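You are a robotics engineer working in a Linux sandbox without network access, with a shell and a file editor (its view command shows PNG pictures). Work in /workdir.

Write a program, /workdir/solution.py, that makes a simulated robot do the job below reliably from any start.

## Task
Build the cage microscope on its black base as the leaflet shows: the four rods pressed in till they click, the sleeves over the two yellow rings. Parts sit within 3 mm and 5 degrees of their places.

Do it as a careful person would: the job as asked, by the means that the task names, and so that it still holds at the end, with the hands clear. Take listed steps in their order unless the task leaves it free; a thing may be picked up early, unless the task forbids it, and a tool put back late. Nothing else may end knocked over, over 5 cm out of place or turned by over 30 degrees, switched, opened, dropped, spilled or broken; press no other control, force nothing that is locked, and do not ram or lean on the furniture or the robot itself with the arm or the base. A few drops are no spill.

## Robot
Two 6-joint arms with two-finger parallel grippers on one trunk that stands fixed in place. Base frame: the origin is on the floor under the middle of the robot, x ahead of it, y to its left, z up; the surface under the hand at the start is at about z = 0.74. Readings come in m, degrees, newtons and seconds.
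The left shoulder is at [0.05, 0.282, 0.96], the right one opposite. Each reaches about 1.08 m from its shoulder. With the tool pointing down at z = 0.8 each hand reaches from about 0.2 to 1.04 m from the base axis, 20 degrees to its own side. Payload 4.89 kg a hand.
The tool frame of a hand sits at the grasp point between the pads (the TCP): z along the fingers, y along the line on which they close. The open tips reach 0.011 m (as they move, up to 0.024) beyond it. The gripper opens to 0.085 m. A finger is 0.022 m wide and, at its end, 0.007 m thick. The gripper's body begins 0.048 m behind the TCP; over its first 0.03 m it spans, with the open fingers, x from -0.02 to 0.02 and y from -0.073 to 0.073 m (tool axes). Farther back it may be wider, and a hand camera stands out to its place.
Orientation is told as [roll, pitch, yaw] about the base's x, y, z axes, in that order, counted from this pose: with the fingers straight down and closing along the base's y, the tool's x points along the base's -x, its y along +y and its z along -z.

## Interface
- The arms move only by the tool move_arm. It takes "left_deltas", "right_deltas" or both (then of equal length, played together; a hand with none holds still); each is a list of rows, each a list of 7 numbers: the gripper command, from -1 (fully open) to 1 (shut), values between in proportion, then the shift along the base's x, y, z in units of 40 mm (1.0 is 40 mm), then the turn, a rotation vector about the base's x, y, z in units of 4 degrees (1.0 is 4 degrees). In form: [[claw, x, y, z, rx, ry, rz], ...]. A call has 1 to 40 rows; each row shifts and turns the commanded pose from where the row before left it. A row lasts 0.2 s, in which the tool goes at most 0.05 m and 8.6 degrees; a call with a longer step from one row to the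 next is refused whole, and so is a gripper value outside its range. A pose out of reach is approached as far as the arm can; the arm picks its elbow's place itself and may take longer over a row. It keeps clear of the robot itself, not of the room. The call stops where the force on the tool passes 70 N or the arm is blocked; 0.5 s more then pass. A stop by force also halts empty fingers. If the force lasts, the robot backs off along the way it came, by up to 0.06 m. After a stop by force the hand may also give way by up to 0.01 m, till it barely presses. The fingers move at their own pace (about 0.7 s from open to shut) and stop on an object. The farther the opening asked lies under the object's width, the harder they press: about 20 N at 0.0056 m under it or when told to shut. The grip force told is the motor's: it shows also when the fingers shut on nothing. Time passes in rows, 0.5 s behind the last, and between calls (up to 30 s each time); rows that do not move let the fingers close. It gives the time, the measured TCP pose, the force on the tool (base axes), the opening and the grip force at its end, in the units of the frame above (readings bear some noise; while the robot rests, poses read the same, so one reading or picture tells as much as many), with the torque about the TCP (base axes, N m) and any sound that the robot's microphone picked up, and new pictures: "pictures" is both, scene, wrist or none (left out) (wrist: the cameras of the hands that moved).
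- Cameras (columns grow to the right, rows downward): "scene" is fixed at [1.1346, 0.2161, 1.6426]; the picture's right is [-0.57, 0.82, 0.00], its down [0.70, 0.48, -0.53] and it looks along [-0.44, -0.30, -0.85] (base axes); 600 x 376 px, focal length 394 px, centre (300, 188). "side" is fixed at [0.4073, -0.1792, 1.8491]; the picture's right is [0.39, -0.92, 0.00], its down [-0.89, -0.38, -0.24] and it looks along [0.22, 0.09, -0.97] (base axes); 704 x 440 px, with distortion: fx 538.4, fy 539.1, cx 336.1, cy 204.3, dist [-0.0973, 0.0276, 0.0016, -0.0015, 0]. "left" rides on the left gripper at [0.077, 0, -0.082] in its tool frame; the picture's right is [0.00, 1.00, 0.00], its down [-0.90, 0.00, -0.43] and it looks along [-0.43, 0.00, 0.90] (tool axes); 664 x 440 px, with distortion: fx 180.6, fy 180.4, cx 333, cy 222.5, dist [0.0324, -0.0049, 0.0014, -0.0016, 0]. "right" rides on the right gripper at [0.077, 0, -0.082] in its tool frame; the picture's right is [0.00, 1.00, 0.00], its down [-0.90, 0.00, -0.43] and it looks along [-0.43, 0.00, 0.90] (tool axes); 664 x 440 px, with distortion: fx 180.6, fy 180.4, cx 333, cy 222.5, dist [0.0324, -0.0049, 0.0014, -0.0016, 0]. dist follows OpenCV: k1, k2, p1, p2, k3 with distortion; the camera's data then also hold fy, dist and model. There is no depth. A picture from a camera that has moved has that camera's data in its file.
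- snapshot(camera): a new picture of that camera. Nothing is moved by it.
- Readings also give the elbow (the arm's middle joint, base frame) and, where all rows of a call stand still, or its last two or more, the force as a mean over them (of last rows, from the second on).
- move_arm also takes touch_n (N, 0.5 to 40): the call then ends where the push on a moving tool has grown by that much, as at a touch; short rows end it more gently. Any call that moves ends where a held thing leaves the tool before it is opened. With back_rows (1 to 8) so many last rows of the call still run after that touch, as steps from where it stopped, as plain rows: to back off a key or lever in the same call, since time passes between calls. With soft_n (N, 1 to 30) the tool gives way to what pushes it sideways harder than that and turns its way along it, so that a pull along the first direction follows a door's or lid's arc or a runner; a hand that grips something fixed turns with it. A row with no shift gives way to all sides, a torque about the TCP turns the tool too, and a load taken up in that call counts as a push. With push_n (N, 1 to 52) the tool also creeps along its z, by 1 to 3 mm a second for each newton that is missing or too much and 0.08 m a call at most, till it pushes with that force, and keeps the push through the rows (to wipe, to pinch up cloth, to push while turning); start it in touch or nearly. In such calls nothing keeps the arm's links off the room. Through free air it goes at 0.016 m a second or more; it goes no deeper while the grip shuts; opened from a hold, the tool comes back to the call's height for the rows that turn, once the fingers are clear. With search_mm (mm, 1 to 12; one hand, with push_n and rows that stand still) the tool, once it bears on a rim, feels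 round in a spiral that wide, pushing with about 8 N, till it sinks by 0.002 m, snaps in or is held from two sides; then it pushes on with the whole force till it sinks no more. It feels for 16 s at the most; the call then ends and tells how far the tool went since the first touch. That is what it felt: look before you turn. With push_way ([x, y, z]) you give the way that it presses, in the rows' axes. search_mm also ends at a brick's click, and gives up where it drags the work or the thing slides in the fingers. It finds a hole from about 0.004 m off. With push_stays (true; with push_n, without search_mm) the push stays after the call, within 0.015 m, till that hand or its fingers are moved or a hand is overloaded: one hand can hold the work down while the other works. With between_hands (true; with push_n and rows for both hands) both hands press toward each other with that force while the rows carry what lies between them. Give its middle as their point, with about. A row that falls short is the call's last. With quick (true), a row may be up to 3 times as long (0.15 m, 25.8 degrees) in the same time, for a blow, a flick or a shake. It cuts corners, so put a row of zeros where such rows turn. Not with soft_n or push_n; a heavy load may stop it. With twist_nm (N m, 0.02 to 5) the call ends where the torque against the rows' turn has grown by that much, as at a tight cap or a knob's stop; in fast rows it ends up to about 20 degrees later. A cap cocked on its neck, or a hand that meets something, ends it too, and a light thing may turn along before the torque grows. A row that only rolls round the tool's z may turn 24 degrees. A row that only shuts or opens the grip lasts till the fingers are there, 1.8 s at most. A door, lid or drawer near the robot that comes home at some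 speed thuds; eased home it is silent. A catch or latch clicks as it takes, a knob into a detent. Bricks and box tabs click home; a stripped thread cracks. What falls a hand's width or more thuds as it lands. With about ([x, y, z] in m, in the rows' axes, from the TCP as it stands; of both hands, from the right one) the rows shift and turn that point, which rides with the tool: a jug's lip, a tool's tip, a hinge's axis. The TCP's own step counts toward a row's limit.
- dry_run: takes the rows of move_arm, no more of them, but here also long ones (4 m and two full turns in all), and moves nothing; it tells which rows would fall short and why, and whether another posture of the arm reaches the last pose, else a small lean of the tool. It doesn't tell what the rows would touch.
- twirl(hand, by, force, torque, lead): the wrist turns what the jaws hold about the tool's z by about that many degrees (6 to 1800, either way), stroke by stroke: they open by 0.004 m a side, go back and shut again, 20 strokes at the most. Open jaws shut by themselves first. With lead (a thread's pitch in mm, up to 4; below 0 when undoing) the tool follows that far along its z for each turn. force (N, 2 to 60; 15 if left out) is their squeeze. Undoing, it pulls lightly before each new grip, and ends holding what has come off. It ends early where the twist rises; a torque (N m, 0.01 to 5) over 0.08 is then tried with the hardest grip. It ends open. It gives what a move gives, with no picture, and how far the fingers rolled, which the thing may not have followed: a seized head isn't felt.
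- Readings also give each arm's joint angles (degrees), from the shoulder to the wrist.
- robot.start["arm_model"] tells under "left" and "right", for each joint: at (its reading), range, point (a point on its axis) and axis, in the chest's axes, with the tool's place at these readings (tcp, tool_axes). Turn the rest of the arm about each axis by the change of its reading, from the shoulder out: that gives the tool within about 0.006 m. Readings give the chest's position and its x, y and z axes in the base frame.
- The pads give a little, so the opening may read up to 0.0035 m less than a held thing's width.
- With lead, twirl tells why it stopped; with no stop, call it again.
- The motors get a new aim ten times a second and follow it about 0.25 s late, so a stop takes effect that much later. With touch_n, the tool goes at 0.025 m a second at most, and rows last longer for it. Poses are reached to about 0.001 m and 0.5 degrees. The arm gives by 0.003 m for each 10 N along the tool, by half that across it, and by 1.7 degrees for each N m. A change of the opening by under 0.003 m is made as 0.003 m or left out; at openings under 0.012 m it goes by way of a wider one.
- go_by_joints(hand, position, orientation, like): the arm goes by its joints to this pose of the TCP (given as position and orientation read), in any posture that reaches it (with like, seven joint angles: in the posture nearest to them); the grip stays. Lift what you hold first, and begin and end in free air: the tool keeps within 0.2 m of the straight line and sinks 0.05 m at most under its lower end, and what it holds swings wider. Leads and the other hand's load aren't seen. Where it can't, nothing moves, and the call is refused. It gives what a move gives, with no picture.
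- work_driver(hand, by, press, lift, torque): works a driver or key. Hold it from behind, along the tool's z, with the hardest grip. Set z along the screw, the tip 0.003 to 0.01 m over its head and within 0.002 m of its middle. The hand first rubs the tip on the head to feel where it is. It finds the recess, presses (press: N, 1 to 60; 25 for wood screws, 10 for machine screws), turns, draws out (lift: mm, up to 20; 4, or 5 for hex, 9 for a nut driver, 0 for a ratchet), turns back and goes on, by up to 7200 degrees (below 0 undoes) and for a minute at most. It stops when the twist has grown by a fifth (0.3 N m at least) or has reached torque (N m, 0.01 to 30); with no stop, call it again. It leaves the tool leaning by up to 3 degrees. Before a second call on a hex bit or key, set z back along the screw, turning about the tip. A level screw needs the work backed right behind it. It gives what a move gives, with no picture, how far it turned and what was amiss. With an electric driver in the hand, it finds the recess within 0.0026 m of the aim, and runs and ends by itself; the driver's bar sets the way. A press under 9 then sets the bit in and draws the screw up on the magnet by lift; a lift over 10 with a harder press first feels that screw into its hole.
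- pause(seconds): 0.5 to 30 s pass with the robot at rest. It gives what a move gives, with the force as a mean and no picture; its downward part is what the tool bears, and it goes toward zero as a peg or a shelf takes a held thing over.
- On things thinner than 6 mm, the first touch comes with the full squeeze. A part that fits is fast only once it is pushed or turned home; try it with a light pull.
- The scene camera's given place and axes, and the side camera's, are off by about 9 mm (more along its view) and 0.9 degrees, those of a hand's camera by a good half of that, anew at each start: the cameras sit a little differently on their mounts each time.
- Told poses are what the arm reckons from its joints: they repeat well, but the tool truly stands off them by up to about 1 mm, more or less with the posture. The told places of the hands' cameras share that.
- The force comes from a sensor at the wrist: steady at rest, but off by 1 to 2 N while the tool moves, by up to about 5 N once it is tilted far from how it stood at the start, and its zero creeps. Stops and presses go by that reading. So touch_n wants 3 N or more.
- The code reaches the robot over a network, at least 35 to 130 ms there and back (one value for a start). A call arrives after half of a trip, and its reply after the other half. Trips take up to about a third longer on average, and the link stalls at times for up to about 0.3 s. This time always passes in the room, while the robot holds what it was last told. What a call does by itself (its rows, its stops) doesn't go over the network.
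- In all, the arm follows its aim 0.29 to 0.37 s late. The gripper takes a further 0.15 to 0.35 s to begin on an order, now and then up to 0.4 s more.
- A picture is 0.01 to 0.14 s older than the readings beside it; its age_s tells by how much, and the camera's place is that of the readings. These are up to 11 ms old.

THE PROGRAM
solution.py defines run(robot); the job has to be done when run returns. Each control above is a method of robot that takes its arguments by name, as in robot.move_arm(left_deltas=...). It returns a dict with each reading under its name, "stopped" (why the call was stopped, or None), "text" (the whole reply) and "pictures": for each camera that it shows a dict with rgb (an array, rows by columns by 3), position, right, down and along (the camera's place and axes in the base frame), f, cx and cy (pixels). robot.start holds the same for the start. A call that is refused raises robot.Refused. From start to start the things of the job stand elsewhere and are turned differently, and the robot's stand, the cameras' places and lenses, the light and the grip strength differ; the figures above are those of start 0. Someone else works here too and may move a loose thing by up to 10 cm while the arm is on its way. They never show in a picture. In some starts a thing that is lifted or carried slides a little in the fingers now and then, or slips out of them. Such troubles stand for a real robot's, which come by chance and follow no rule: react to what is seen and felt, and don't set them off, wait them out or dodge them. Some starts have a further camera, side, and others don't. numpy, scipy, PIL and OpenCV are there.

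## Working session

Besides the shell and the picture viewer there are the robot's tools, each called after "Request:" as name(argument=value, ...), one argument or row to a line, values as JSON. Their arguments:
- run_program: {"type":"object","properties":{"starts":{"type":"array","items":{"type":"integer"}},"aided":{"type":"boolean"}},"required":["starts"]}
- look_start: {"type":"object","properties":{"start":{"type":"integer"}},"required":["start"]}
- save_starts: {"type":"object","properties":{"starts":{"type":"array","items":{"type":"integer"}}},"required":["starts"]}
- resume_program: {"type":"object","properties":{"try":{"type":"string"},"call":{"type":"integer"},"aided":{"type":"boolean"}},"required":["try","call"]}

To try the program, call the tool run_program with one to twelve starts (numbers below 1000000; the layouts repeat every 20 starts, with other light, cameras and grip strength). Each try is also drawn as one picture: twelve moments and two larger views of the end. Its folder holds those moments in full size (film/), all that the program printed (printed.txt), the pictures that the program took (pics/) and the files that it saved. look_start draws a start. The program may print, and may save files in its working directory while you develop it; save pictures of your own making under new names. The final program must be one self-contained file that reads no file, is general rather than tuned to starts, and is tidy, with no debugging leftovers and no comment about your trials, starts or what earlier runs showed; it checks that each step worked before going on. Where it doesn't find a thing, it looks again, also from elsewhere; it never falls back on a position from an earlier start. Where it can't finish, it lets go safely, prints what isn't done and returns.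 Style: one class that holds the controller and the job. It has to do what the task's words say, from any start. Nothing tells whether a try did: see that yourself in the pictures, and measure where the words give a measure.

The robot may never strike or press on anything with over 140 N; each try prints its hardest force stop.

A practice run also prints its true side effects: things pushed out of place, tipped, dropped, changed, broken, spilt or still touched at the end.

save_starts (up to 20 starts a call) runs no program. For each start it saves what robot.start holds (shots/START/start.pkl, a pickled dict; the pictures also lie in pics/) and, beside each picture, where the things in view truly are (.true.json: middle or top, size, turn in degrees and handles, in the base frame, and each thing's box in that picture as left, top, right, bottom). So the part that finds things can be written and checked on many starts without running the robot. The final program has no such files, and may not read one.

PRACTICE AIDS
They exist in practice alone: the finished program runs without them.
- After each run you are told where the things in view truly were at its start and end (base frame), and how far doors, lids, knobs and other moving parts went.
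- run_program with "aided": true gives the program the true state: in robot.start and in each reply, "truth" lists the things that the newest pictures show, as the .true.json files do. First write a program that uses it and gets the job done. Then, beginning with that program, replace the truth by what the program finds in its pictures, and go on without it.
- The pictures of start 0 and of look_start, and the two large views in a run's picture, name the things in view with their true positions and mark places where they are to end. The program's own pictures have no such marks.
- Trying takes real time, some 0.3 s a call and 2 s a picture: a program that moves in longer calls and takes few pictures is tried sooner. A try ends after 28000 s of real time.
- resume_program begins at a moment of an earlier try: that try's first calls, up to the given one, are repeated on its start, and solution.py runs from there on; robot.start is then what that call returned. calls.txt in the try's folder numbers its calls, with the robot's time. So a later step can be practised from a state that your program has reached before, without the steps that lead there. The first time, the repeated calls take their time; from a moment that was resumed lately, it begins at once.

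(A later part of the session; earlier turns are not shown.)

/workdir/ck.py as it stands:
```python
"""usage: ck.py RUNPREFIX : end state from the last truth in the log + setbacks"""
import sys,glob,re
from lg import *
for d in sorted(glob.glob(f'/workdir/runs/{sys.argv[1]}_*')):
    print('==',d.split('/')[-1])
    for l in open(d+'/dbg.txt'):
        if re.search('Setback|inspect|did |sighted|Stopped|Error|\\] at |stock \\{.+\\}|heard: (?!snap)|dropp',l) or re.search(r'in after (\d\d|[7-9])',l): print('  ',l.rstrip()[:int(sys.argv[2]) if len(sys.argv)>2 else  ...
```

Request:
run_program(
  starts=[27,28,37,42,43,45],
  aided=true,
)

```text
start 27: the program ran to its end; ended at 1071 s after 489 calls; force stops 0; side effects: none; picture: runs/024_start27/film.png
truly, at the start (base frame, m): lamp puck middle [0.648, -0.325, 0.753], turned -141.0 degrees; opal diffuser middle [0.856, -0.379, 0.745], turned 139.0 degrees; short cage sleeve middle [0.597, 0.071, 0.752], turned 152.0 degrees; short cage sleeve middle [0.728, -0.05, 0.752], turned -97.0 degrees; green cage plate middle [0.668, -0.003, 0.745], turned 100.0 degrees; short cage sleeve middle [0.771, 0.23, 0.752], turned 72.0 degrees; short cage sleeve middle [0.831, 0.172, 0.752], turned -119.0 degrees; red cage plate middle [0.854, 0.239, 0.745], turned -72.0 degrees; long cage sleeve middle [0.582, -0.028, 0.757], turned 123.0 degrees; long cage sleeve middle [0.708, 0.177, 0.757], turned -43.0 degrees; blue cage plate middle [0.845, 0.044, 0.745], turned -14.0 degrees; specimen cell middle [0.676, -0.232, 0.747], turned 41.0 degrees; cage objective middle [0.589, -0.286, 0.756], turned -171.0 degrees; draw tube middle [0.859, -0.267, 0.767], turned -46.0 degrees; cage eyepiece middle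 [0.822, -0.478, 0.76], turned 86.0 degrees; eyepiece cover middle [0.784, -0.38, 0.746], turned -111.0 degrees
truly, at the end (base frame, m): lamp puck middle [0.765, -0.17, 0.758], turned -141.0 degrees; opal diffuser middle [0.765, -0.17, 0.768], turned 139.0 degrees; short cage sleeve middle [0.745, -0.15, 0.772], turned 77.0 degrees; short cage sleeve middle [0.785, -0.19, 0.772], turned -146.0 degrees; green cage plate middle [0.765, -0.17, 0.79], turned 90.0 degrees; short cage sleeve middle [0.745, -0.15, 0.807], turned -34.0 degrees; short cage sleeve middle [0.785, -0.19, 0.807], turned 121.0 degrees; red cage plate middle [0.765, -0.17, 0.825], turned -90.0 degrees; long cage sleeve middle [0.785, -0.19, 0.847], turned 79.0 degrees; long cage sleeve middle [0.745, -0.15, 0.847], turned -168.0 degrees; blue cage plate middle [0.765, -0.17, 0.87], turned 0.0 degrees; specimen cell middle [0.766, -0.17, 0.796], turned 33.0 degrees; cage objective middle [0.765, -0.17, 0.825], turned -171.0 degrees; draw tube middle [0.765, -0.17, 0.888], turned -45.0 degrees; cage eyepiece middle [0.765, -0.17, 0.917], turned 86.0 degrees; eyepiece cover middle [0.765, -0.17, 0.934], turned -110.0 degrees
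[283 s10] Setback: the fingers missed the short sleeve.
The microscope is built.
cpu 25

start 28: the program ran to its end; ended at 1104 s after 490 calls; force stops 0; side effects: none; picture: runs/024_start28/film.png
truly, at the start (base frame, m): lamp puck middle [0.752, -0.258, 0.753], turned 56.0 degrees; opal diffuser middle [0.644, -0.369, 0.745], turned -128.0 degrees; short cage sleeve middle [0.547, 0.047, 0.752], turned 152.0 degrees; short cage sleeve middle [0.616, -0.016, 0.752], turned -175.0 degrees; green cage plate middle [0.802, 0.099, 0.745], turned -14.0 degrees; short cage sleeve middle [0.615, -0.085, 0.752], turned 154.0 degrees; short cage sleeve middle [0.824, 0.248, 0.752], turned 29.0 degrees; red cage plate middle [0.603, 0.169, 0.745], turned 112.0 degrees; long cage sleeve middle [0.813, 0.325, 0.757], turned -175.0 degrees; long cage sleeve middle [0.652, -0.062, 0.757], turned 177.0 degrees; blue cage plate middle [0.744, 0.418, 0.745], turned -5.0 degrees; specimen cell middle [0.566, -0.089, 0.747], turned 54.0 degrees; cage objective middle [0.601, -0.157, 0.756], turned -86.0 degrees; draw tube middle [0.595, 0.069, 0.767], turned 90.0 degrees; cage eyepiece middle [0.538, -0.162, 0.76], turned -172.0 degrees; eyepiece cover middle [0.674, 0.081, 0.746], turned 107.0 degrees
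truly, at the end (base frame, m): lamp puck middle [0.715, -0.021, 0.758], turned 56.0 degrees; opal diffuser middle [0.715, -0.021, 0.768], turned -128.0 degrees; short cage sleeve middle [0.547, 0.047, 0.752], turned 152.0 degrees; short cage sleeve middle [0.735, -0.04, 0.772], turned 149.0 degrees; green cage plate middle [0.715, -0.02, 0.79], turned -1.0 degrees; short cage sleeve middle [0.695, 0.0, 0.772], turned 102.0 degrees; short cage sleeve middle [0.824, 0.248, 0.752], turned 29.0 degrees; red cage plate middle [0.603, 0.169, 0.745], turned 112.0 degrees; long cage sleeve middle [0.813, 0.325, 0.757], turned -175.0 degrees; long cage sleeve middle [0.652, -0.062, 0.757], turned 177.0 degrees; blue cage plate middle [0.744, 0.418, 0.745], turned -5.0 degrees; specimen cell middle [0.645, -0.02, 0.747], turned 72.0 degrees; cage objective middle [0.555, -0.235, 0.752], turned -46.0 degrees; draw tube middle [0.595, 0.069, 0.767], turned 90.0 degrees; cage eyepiece middle [0.538, -0.162, 0.76], turned -172.0 degrees; eyepiece cover middle [0.674, 0.081, 0.746], turned 107.0 degrees
[231 s9] Setback: stopped in row 10 (right hand): the held thing left the tool; the commanded pose is now the measured 
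[257 s9] Setback: something is in the way to the cell.
[277 s9] Setback: something is in the way to the cell.
[296 s9] Setback: something is in the way to the cell.
[372 s9] Setback: something is in the way to the cell.
[392 s9] Setback: something is in the way to the cell.
[412 s9] Setback: something is in the way to the cell.
[489 s9] Setback: something is in the way to the cell.
Stopped: the cell could not be fitted. Not done: cell, short sleeve, short sleeve, red plate, objective, long sleeve, long sleeve, blue plate, draw tube, eyepi
cpu 88

start 37: the program ran to its end; ended at 923 s after 441 calls; force stops 0; side effects: none; picture: runs/024_start37/film.png
truly, at the start (base frame, m): lamp puck middle [0.628, -0.144, 0.753], turned 62.0 degrees; opal diffuser middle [0.622, -0.082, 0.745], turned 106.0 degrees; short cage sleeve middle [0.683, 0.062, 0.752], turned 25.0 degrees; short cage sleeve middle [0.847, -0.045, 0.752], turned 95.0 degrees; green cage plate middle [0.644, 0.192, 0.745], turned 147.0 degrees; short cage sleeve middle [0.624, 0.261, 0.752], turned -89.0 degrees; short cage sleeve middle [0.668, -0.014, 0.752], turned -156.0 degrees; red cage plate middle [0.803, 0.172, 0.745], turned -80.0 degrees; long cage sleeve middle [0.789, 0.378, 0.757], turned -178.0 degrees; long cage sleeve middle [0.584, 0.0, 0.757], turned -169.0 degrees; blue cage plate middle [0.831, 0.088, 0.745], turned 27.0 degrees; specimen cell middle [0.782, -0.364, 0.747], turned -139.0 degrees; cage objective middle [0.604, -0.244, 0.756], turned 30.0 degrees; draw tube middle [0.656, -0.222, 0.767], turned -99.0 degrees; cage eyepiece middle [0.693, -0.127, 0.76], turned -141.0 degrees; eyepiece cover middle [0.817, -0.134, 0.746], turned -9.0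 degrees
truly, at the end (base frame, m): lamp puck middle [0.765, -0.02, 0.758], turned 62.0 degrees; opal diffuser middle [0.765, -0.02, 0.768], turned 106.0 degrees; short cage sleeve middle [0.745, -0.001, 0.772], turned -18.0 degrees; short cage sleeve middle [0.785, -0.04, 0.807], turned 34.0 degrees; green cage plate middle [0.765, -0.02, 0.79], turned 180.0 degrees; short cage sleeve middle [0.745, -0.001, 0.807], turned -134.0 degrees; short cage sleeve middle [0.785, -0.04, 0.772], turned 162.0 degrees; red cage plate middle [0.765, -0.02, 0.825], turned -90.0 degrees; long cage sleeve middle [0.745, 0.0, 0.847], turned 137.0 degrees; long cage sleeve middle [0.785, -0.04, 0.847], turned 145.0 degrees; blue cage plate middle [0.765, -0.02, 0.87], turned 90.0 degrees; specimen cell middle [0.764, -0.02, 0.796], turned -142.0 degrees; cage objective middle [0.765, -0.021, 0.825], turned 30.0 degrees; draw tube middle [0.765, -0.02, 0.888], turned -100.0 degrees; cage eyepiece middle [0.765, -0.02, 0.917], turned -141.0 degrees; eyepiece cover middle [0.765, -0.021, 0.934], turned -10.0 degrees
[177 s6] Setback: the short sleeve is not where it was.
The microscope is built.
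cpu 25

start 42: the program ran to its end; ended at 871 s after 409 calls; force stops 0; side effects: none; picture: runs/024_start42/film.png
truly, at the start (base frame, m): lamp puck middle [0.714, -0.186, 0.753], turned 134.0 degrees; opal diffuser middle [0.44, -0.162, 0.745], turned -155.0 degrees; short cage sleeve middle [0.485, 0.113, 0.752], turned -161.0 degrees; short cage sleeve middle [0.594, 0.079, 0.752], turned 70.0 degrees; green cage plate middle [0.489, -0.236, 0.745], turned -105.0 degrees; short cage sleeve middle [0.649, 0.213, 0.752], turned -82.0 degrees; short cage sleeve middle [0.54, -0.076, 0.752], turned -30.0 degrees; red cage plate middle [0.604, -0.001, 0.745], turned 128.0 degrees; long cage sleeve middle [0.548, 0.062, 0.757], turned -80.0 degrees; long cage sleeve middle [0.637, -0.077, 0.757], turned -153.0 degrees; blue cage plate middle [0.474, 0.033, 0.745], turned 77.0 degrees; specimen cell middle [0.497, -0.389, 0.747], turned -39.0 degrees; cage objective middle [0.522, -0.304, 0.756], turned 78.0 degrees; draw tube middle [0.68, -0.284, 0.767], turned -77.0 degrees; cage eyepiece middle [0.711, -0.391, 0.76], turned 30.0 degrees; eyepiece cover middle [0.469, -0.081, 0.746], turned 37.0 degrees
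truly, at the end (base frame, m): lamp puck middle [0.615, -0.17, 0.758], turned 134.0 degrees; opal diffuser middle [0.615, -0.17, 0.768], turned -155.0 degrees; short cage sleeve middle [0.635, -0.19, 0.807], turned 151.0 degrees; short cage sleeve middle [0.595, -0.15, 0.773], turned 37.0 degrees; green cage plate middle [0.615, -0.17, 0.79], turned -90.0 degrees; short cage sleeve middle [0.595, -0.15, 0.807], turned -126.0 degrees; short cage sleeve middle [0.635, -0.19, 0.772], turned -82.0 degrees; red cage plate middle [0.615, -0.17, 0.825], turned 90.0 degrees; long cage sleeve middle [0.595, -0.15, 0.847], turned -125.0 degrees; long cage sleeve middle [0.635, -0.19, 0.847], turned -108.0 degrees; blue cage plate middle [0.615, -0.17, 0.87], turned 90.0 degrees; specimen cell middle [0.615, -0.17, 0.796], turned -32.0 degrees; cage objective middle [0.615, -0.17, 0.825], turned 78.0 degrees; draw tube middle [0.615, -0.17, 0.888], turned -78.0 degrees; cage eyepiece middle [0.615, -0.17, 0.917], turned 30.0 degrees; eyepiece cover middle [0.615, -0.17, 0.934], turned 37.0 degrees
[210 s8] Setback: the green plate sticks above its seat.
The microscope is built.
cpu 20

start 43: the program ran to its end; ended at 870 s after 418 calls; force stops 0; side effects: none; picture: runs/024_start43/film.png
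truly, at the start (base frame, m): lamp puck middle [0.658, -0.32, 0.753], turned 80.0 degrees; opal diffuser middle [0.68, -0.247, 0.745], turned -77.0 degrees; short cage sleeve middle [0.531, -0.062, 0.752], turned -87.0 degrees; short cage sleeve middle [0.531, -0.24, 0.752], turned -15.0 degrees; green cage plate middle [0.584, 0.063, 0.745], turned -81.0 degrees; short cage sleeve middle [0.432, 0.193, 0.752], turned -81.0 degrees; short cage sleeve middle [0.501, 0.007, 0.752], turned 104.0 degrees; red cage plate middle [0.66, 0.282, 0.745], turned -20.0 degrees; long cage sleeve middle [0.526, -0.105, 0.757], turned -66.0 degrees; long cage sleeve middle [0.726, 0.111, 0.757], turned 42.0 degrees; blue cage plate middle [0.689, 0.004, 0.745], turned -72.0 degrees; specimen cell middle [0.706, -0.431, 0.747], turned 46.0 degrees; cage objective middle [0.481, -0.044, 0.756], turned 110.0 degrees; draw tube middle [0.644, -0.421, 0.767], turned 31.0 degrees; cage eyepiece middle [0.465, -0.343, 0.76], turned 128.0 degrees; eyepiece cover middle [0.51, -0.167, 0.746], turned -135.0 degrees
truly, at the end (base frame, m): lamp puck middle [0.615, -0.12, 0.758], turned 80.0 degrees; opal diffuser middle [0.614, -0.12, 0.768], turned -77.0 degrees; short cage sleeve middle [0.635, -0.14, 0.772], turned -127.0 degrees; short cage sleeve middle [0.595, -0.1, 0.773], turned -51.0 degrees; green cage plate middle [0.615, -0.121, 0.79], turned -90.0 degrees; short cage sleeve middle [0.595, -0.1, 0.807], turned -124.0 degrees; short cage sleeve middle [0.635, -0.14, 0.807], turned 57.0 degrees; red cage plate middle [0.615, -0.12, 0.825], turned 0.0 degrees; long cage sleeve middle [0.635, -0.14, 0.847], turned -112.0 degrees; long cage sleeve middle [0.595, -0.1, 0.847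], turned -3.0 degrees; blue cage plate middle [0.615, -0.12, 0.87], turned -90.0 degrees; specimen cell middle [0.615, -0.12, 0.796], turned 45.0 degrees; cage objective middle [0.615, -0.12, 0.825], turned 110.0 degrees; draw tube middle [0.615, -0.12, 0.888], turned 31.0 degrees; cage eyepiece middle [0.615, -0.12, 0.917], turned 127.0 degrees; eyepiece cover middle [0.616, -0.12, 0.934], turned -135.0 degrees
[221 s8] Setback: the green plate sticks above its seat.
The microscope is built.
cpu 20

start 45: the program ran to its end; ended at 902 s after 428 calls; force stops 0; side effects: none; picture: runs/024_start45/film.png
truly, at the start (base frame, m): lamp puck middle [0.698, -0.24, 0.753], turned 121.0 degrees; opal diffuser middle [0.701, -0.184, 0.745], turned -146.0 degrees; short cage sleeve middle [0.505, -0.056, 0.752], turned -62.0 degrees; short cage sleeve middle [0.503, -0.322, 0.752], turned 128.0 degrees; green cage plate middle [0.459, 0.018, 0.745], turned 83.0 degrees; short cage sleeve middle [0.48, 0.093, 0.752], turned -35.0 degrees; short cage sleeve middle [0.734, 0.162, 0.752], turned 43.0 degrees; red cage plate middle [0.607, 0.063, 0.745], turned 161.0 degrees; long cage sleeve middle [0.649, -0.005, 0.757], turned -148.0 degrees; long cage sleeve middle [0.531, 0.019, 0.757], turned -28.0 degrees; blue cage plate middle [0.694, 0.063, 0.745], turned 0.0 degrees; specimen cell middle [0.573, -0.005, 0.747], turned 17.0 degrees; cage objective middle [0.443, -0.235, 0.756], turned 58.0 degrees; draw tube middle [0.471, -0.125, 0.767], turned -137.0 degrees; cage eyepiece middle [0.495, -0.211, 0.76], turned 8.0 degrees; eyepiece cover middle [0.642, -0.487, 0.746], turned -82.0 degrees
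truly, at the end (base frame, m): lamp puck middle [0.615, -0.12, 0.758], turned 122.0 degrees; opal diffuser middle [0.616, -0.12, 0.768], turned -147.0 degrees; short cage sleeve middle [0.635, -0.14, 0.772], turned -98.0 degrees; short cage sleeve middle [0.595, -0.1, 0.772], turned 91.0 degrees; green cage plate middle [0.615, -0.12, 0.79], turned 90.0 degrees; short cage sleeve middle [0.635, -0.14, 0.807], turned -80.0 degrees; short cage sleeve middle [0.595, -0.1, 0.807], turned -3.0 degrees; red cage plate middle [0.615, -0.12, 0.825], turned 180.0 degrees; long cage sleeve middle [0.635, -0.14, 0.847], turned 167.0 degrees; long cage sleeve middle [0.595, -0.1, 0.847], turned -73.0 degrees; blue cage plate middle [0.615, -0.12, 0.87], turned 0.0 degrees; specimen cell middle [0.615, -0.12, 0.796], turned 8.0 degrees; cage objective middle [0.615, -0.12, 0.825], turned 57.0 degrees; draw tube middle [0.614, -0.12, 0.888], turned -138.0 degrees; cage eyepiece middle [0.615, -0.12, 0.917], turned 8.0 degrees; eyepiece cover middle [0.615, -0.12, 0.934], turned -81.0 degrees
[196 s7] Setback: stopped in row 6 (right hand): the held thing left the tool; the commanded pose is now the measured o
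The microscope is built.
cpu 26
```

```bash
cd /workdir && python3 ck.py 024 230 | cut -c1-235; grep -B3 -A8 "sticks" runs/024_start42/dbg.txt runs/024_start43/dbg.txt | cut -d- -f2- | cut -c1-170
```

```text
== 024_start27
   [147 t320 l] did return_rod [681.9 129.2 920.    0.    0.    0. ] rod [681.7 129.  813.    0.    0.    0. ] s0.70 e0
   [147 t320 l] did set_down [681.9 129.2 920.    0.    0.    0. ] rod [681.7 129.  813.    0.    0.    0. ] s0.70 e0
   [276 t604 l] did set_down [745.8  80.7 838.7   0.    0.    0. ] short sleeve [745.2  80.7 752.5   0.    0.    0. ] s0.70 e0
   [283 s10] Setback: the fingers missed the short sleeve.
   [299 t661 l] inspect short sleeve [683.6  73.2 752.5   0.    0.    0. ] s0.81 e0 -> short sleeve [683.7  73.  752.5   0.    0.    0. ] s0.82 e56
   [299 t661 l] did recover [683.6  73.2 817.   80.    0.    0. ] short sleeve [683.7  73.  752.5   0.    0.    0. ] s0.82 e56
   [328 t731 l] did set_down [745.4  80.7 838.2   0.    0.    0. ] short sleeve [745.2  80.7 752.5   0.    0.    0. ] s0.70 e0
   [358 t806 l] did set_down [745.2  80.4 826.3  90.    0.    0. ] red plate [745.2  80.7 745.   90.    0.    0. ] s0.70 e0
== 024_start28
   [231 t506 r] at [658.6 -46.9 921.9  -0.    0.1   0. ] ['travel'] [-0.8 -0.6 -0.3] 0.0
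   [231 s9] Setback: stopped in row 10 (right hand): the held thing left the tool; the commanded pose is now the measured one.
   [246 t534 r] inspect cell [645.6 -20.9 747.5   0.    0.    0. ] s0.97 e0 -> cell [645.5 -20.7 747.5   0.    0.    0. ] s0.91 e62
   [252 t553 r] inspect objective [ 556.4 -227.   756.5    0.     0.   180. ] s0.37 e0 -> objective [ 554.5 -235.6  753.   239.3    0.    79. ] s0.25 e12
   [252 t553 r] did recover [ 556.4 -227.   817.    80.     0.     0. ] objective [ 554.5 -235.6  753.   239.3    0.    79. ] s0.25 e12
   [257 s9] Setback: something is in the way to the cell.
   [271 t592 r] inspect cell [645.3 -20.9 747.5   0.    0.    0. ] s0.95 e0 -> cell [645.5 -20.8 747.5   0.    0.    0. ] s0.90 e60
   [271 t592 r] did recover [645.3 -20.9 902.2  80.    0.    0. ] cell [645.5 -20.8 747.5   0.    0.    0. ] s0.90 e60
   [277 s9] Setback: something is in the way to the cell.
   [291 t637 l] inspect cell [644.6 -20.1 747.5   0.    0.    0. ] s0.97 e0 -> cell [644.9 -20.  747.5   0.    0.    0. ] s0.92 e65
   [291 t637 l] did recover [644.6 -20.1 902.2  80.    0.    0. ] cell [644.9 -20.  747.5   0.    0.    0. ] s0.92 e65
   [296 s9] Setback: something is in the way to the cell.
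   [304 t661 l] stock {'cell': 1}
   [321 t694 r] stock {'cell': 1}
   [343 t749 r] stock {'cell': 1}
   [343 t749 r] did recover [842.3 -50.7 930.    0.    0.    0. ] objective [ 554.5 -235.6  753.   239.3    0.    79. ] s0.25 e12
   [367 t812 r] inspect cell [644.8 -20.9 747.5   0.    0.    0. ] s0.90 e0 -> cell [645.5 -20.8 747.5   0.    0.    0. ] s0.91 e61
   [372 s9] Setback: something is in the way to the cell.
   [386 t851 r] inspect cell [645.3 -21.  747.5   0.    0.    0. ] s0.96 e0 -> cell [645.5 -20.9 747.5   0.    0.    0. ] s0.91 e62
   [386 t851 r] did recover [645.3 -21.  902.2  80.    0.    0. ] cell [645.5 -20.9 747.5   0.    0.    0. ] s0.91 e62
   [392 s9] Setback: something is in the way to the cell.
   [406 t895 l] inspect cell [644.5 -20.  747.5   0.    0.    0. ] s0.97 e0 -> cell [644.8 -20.2 747.5   0.    0.    0. ] s0.93 e65
   [406 t895 l] did recover [644.5 -20.  902.2  80.    0.    0. ] cell [644.8 -20.2 747.5   0.    0.    0. ] s0.93 e65
   [412 s9] Setback: something is in the way to the cell.
   [420 t926 r] stock {'cell': 1}
   [438 t967 r] stock {'cell': 1}
   [460 t1021 r] stock {'cell': 1}
   [460 t1021 r] did recover [842.3 -50.7 930.    0.    0.    0. ] objective [ 554.5 -235.6  753.   239.3    0.    79. ] s0.25 e12
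   [484 t1084 r] inspect cell [645.  -20.7 747.5   0.    0.    0. ] s0.91 e0 -> cell [645.5 -20.8 747.5   0.    0.    0. ] s0.90 e61
   [489 s9] Setback: something is in the way to the cell.
   Stopped: the cell could not be fitted. Not done: cell, short sleeve, short sleeve, red plate, objective, long sleeve, long sleeve, blue plate, draw tube, eyepiece, cover
== 024_start37
   [177 s6] Setback: the short sleeve is not where it was.
   [191 t403 r] inspect short sleeve [853.6 -96.  752.5   0.    0.    0. ] s0.78 e0 -> short sleeve [853.7 -95.4 752.5   0.    0.    0. ] s0.73 e42
   [191 t403 r] did recover [853.6 -96.  817.   80.    0.    0. ] short sleeve [853.7 -95.4 752.5   0.    0.    0. ] s0.73 e42
   [231 t497 l]   in after 12 [-0.2 -1.1] [-0.5 -0.  35.1]
   [354 t754 r]   in after 10 [0.1 0.1] [-0.   0.  44.8]
== 024_start42
   [210 s8] Setback: the green plate sticks above its seat.
   [216 t467 r] did set_down [ 475.4 -180.2  826.7    0.     0.     0. ] green plate [ 475.  -180.2  745.     0.     0.     0. ] s0.70 e0
   [216 t467 r] did recover [ 475.4 -180.2  826.7    0.     0.     0. ] green plate [ 475.  -180.2  745.     0.     0.     0. ] s0.70 e0
== 024_start43
   [221 s8] Setback: the green plate sticks above its seat.
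   [227 t488 l] did set_down [575.   40.  826.7   0.    0.    0. ] green plate [574.7  40.  745.    0.    0.    0. ] s0.70 e0
   [227 t488 l] did recover [575.   40.  826.7   0.    0.    0. ] green plate [574.7  40.  745.    0.    0.    0. ] s0.70 e0
== 024_start45
   [48 t96 l] stock {'stand': 1}
   [196 t422 r] at [ 540.3 -232.8  814.7  -18.2   -0.2   -0.3] ['travel'] [-0.2 -0.1  0.5] 0.0
   [196 s7] Setback: stopped in row 6 (right hand): the held thing left the tool; the commanded pose is now the measured one.
   [211 t451 r] inspect short sleeve [ 512.7 -278.7  752.5    0.     0.     0. ] s0.84 e0 -> short sleeve [ 512.  -279.3  752.5    0.     0.     0. ] s0.92 e74
   [211 t451 r] did recover [ 512.7 -278.7  817.    80.     0.     0. ] short sleeve [ 512.  -279.3  752.5    0.     0.     0. ] s0.92 e74
[204 t437 r] picked green plate [ 488.8 -236.4  745.   -15.3    0.     0. ] [-15.3   0.    0. ] [ 0.5  0.  22.2] 54.0
[208 t446 r]   in after 0 [0.1 0.2] [ 0.5  0.  22.2]
[210 t453 r]   down True 4.6 [-1.8  0.1 -0.6]
runs/024_start42/dbg.txt:[210 s8] Setback: the green plate sticks above its seat.
[216 t467 r] did set_down [ 475.4 -180.2  826.7    0.     0.     0. ] green plate [ 475.  -180.2  745.     0.     0.     0. ] s0.70 e0
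[216 t467 r] did recover [ 475.4 -180.2  826.7    0.     0.     0. ] green plate [ 475.  -180.2  745.     0.     0.     0. ] s0.70 e0
[223 t477 r] picked green plate [ 474.7 -180.8  745.     0.3    0.     0. ] [0.3 0.  0. ] [-0.4  0.  22.1] 54.0
[227 t486 r]   in after 0 [-0.3  0.2] [-0.4  0.  22.1]
[229 t494 r]   down False 1.4 [ 0.6 -0.3 -0.6]
[239 t509 r] picked cell [ 497.1 -389.3  747.5    0.     0.     0. ] [0. 0. 0.] [ 0.1 -0.  34.3] 27.0
[243 t519 r]   down False 0.0 [-0.2 -0.1  0.5]
[254 t539 l] picked short sleeve [485.1 113.4 752.5   0.    0.    0. ] [0. 0. 0.] [ 0.4  0.  34.2] 14.1
-
[215 t458 l] picked green plate [584.3  62.8 745.    8.9   0.    0. ] [8.9 0.  0. ] [ 0.4 -0.  22.6] 54.0
[219 t467 l]   in after 0 [-0.4 -0.1] [ 0.4 -0.  22.6]
[221 t474 l]   down True 4.6 [0.3 0.2 0.2]
runs/024_start43/dbg.txt:[221 s8] Setback: the green plate sticks above its seat.
[227 t488 l] did set_down [575.   40.  826.7   0.    0.    0. ] green plate [574.7  40.  745.    0.    0.    0. ] s0.70 e0
[227 t488 l] did recover [575.   40.  826.7   0.    0.    0. ] green plate [574.7  40.  745.    0.    0.    0. ] s0.70 e0
[234 t497 l] picked green plate [575.6  39.3 745.    0.    0.    0. ] [0. 0. 0.] [ 0.4 -0.  22.2] 54.0
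[238 t506 l]   in after 0 [-0.4 -0.3] [ 0.4 -0.  22.2]
[240 t513 l]   down True 3.1 [-1.6 -0.4 -1.8]
[251 t535 r] picked cell [ 705.9 -431.   747.5    0.     0.     0. ] [0. 0. 0.] [ 0.2  0.  33.9] 26.9
[255 t545 r]   down False 0.7 [-0.3  0.7  0. ]
[266 t566 l] picked short sleeve [501.    6.6 752.5   0.    0.    0. ] [0. 0. 0.] [-0.5 -0.  34.8] 14.1
```

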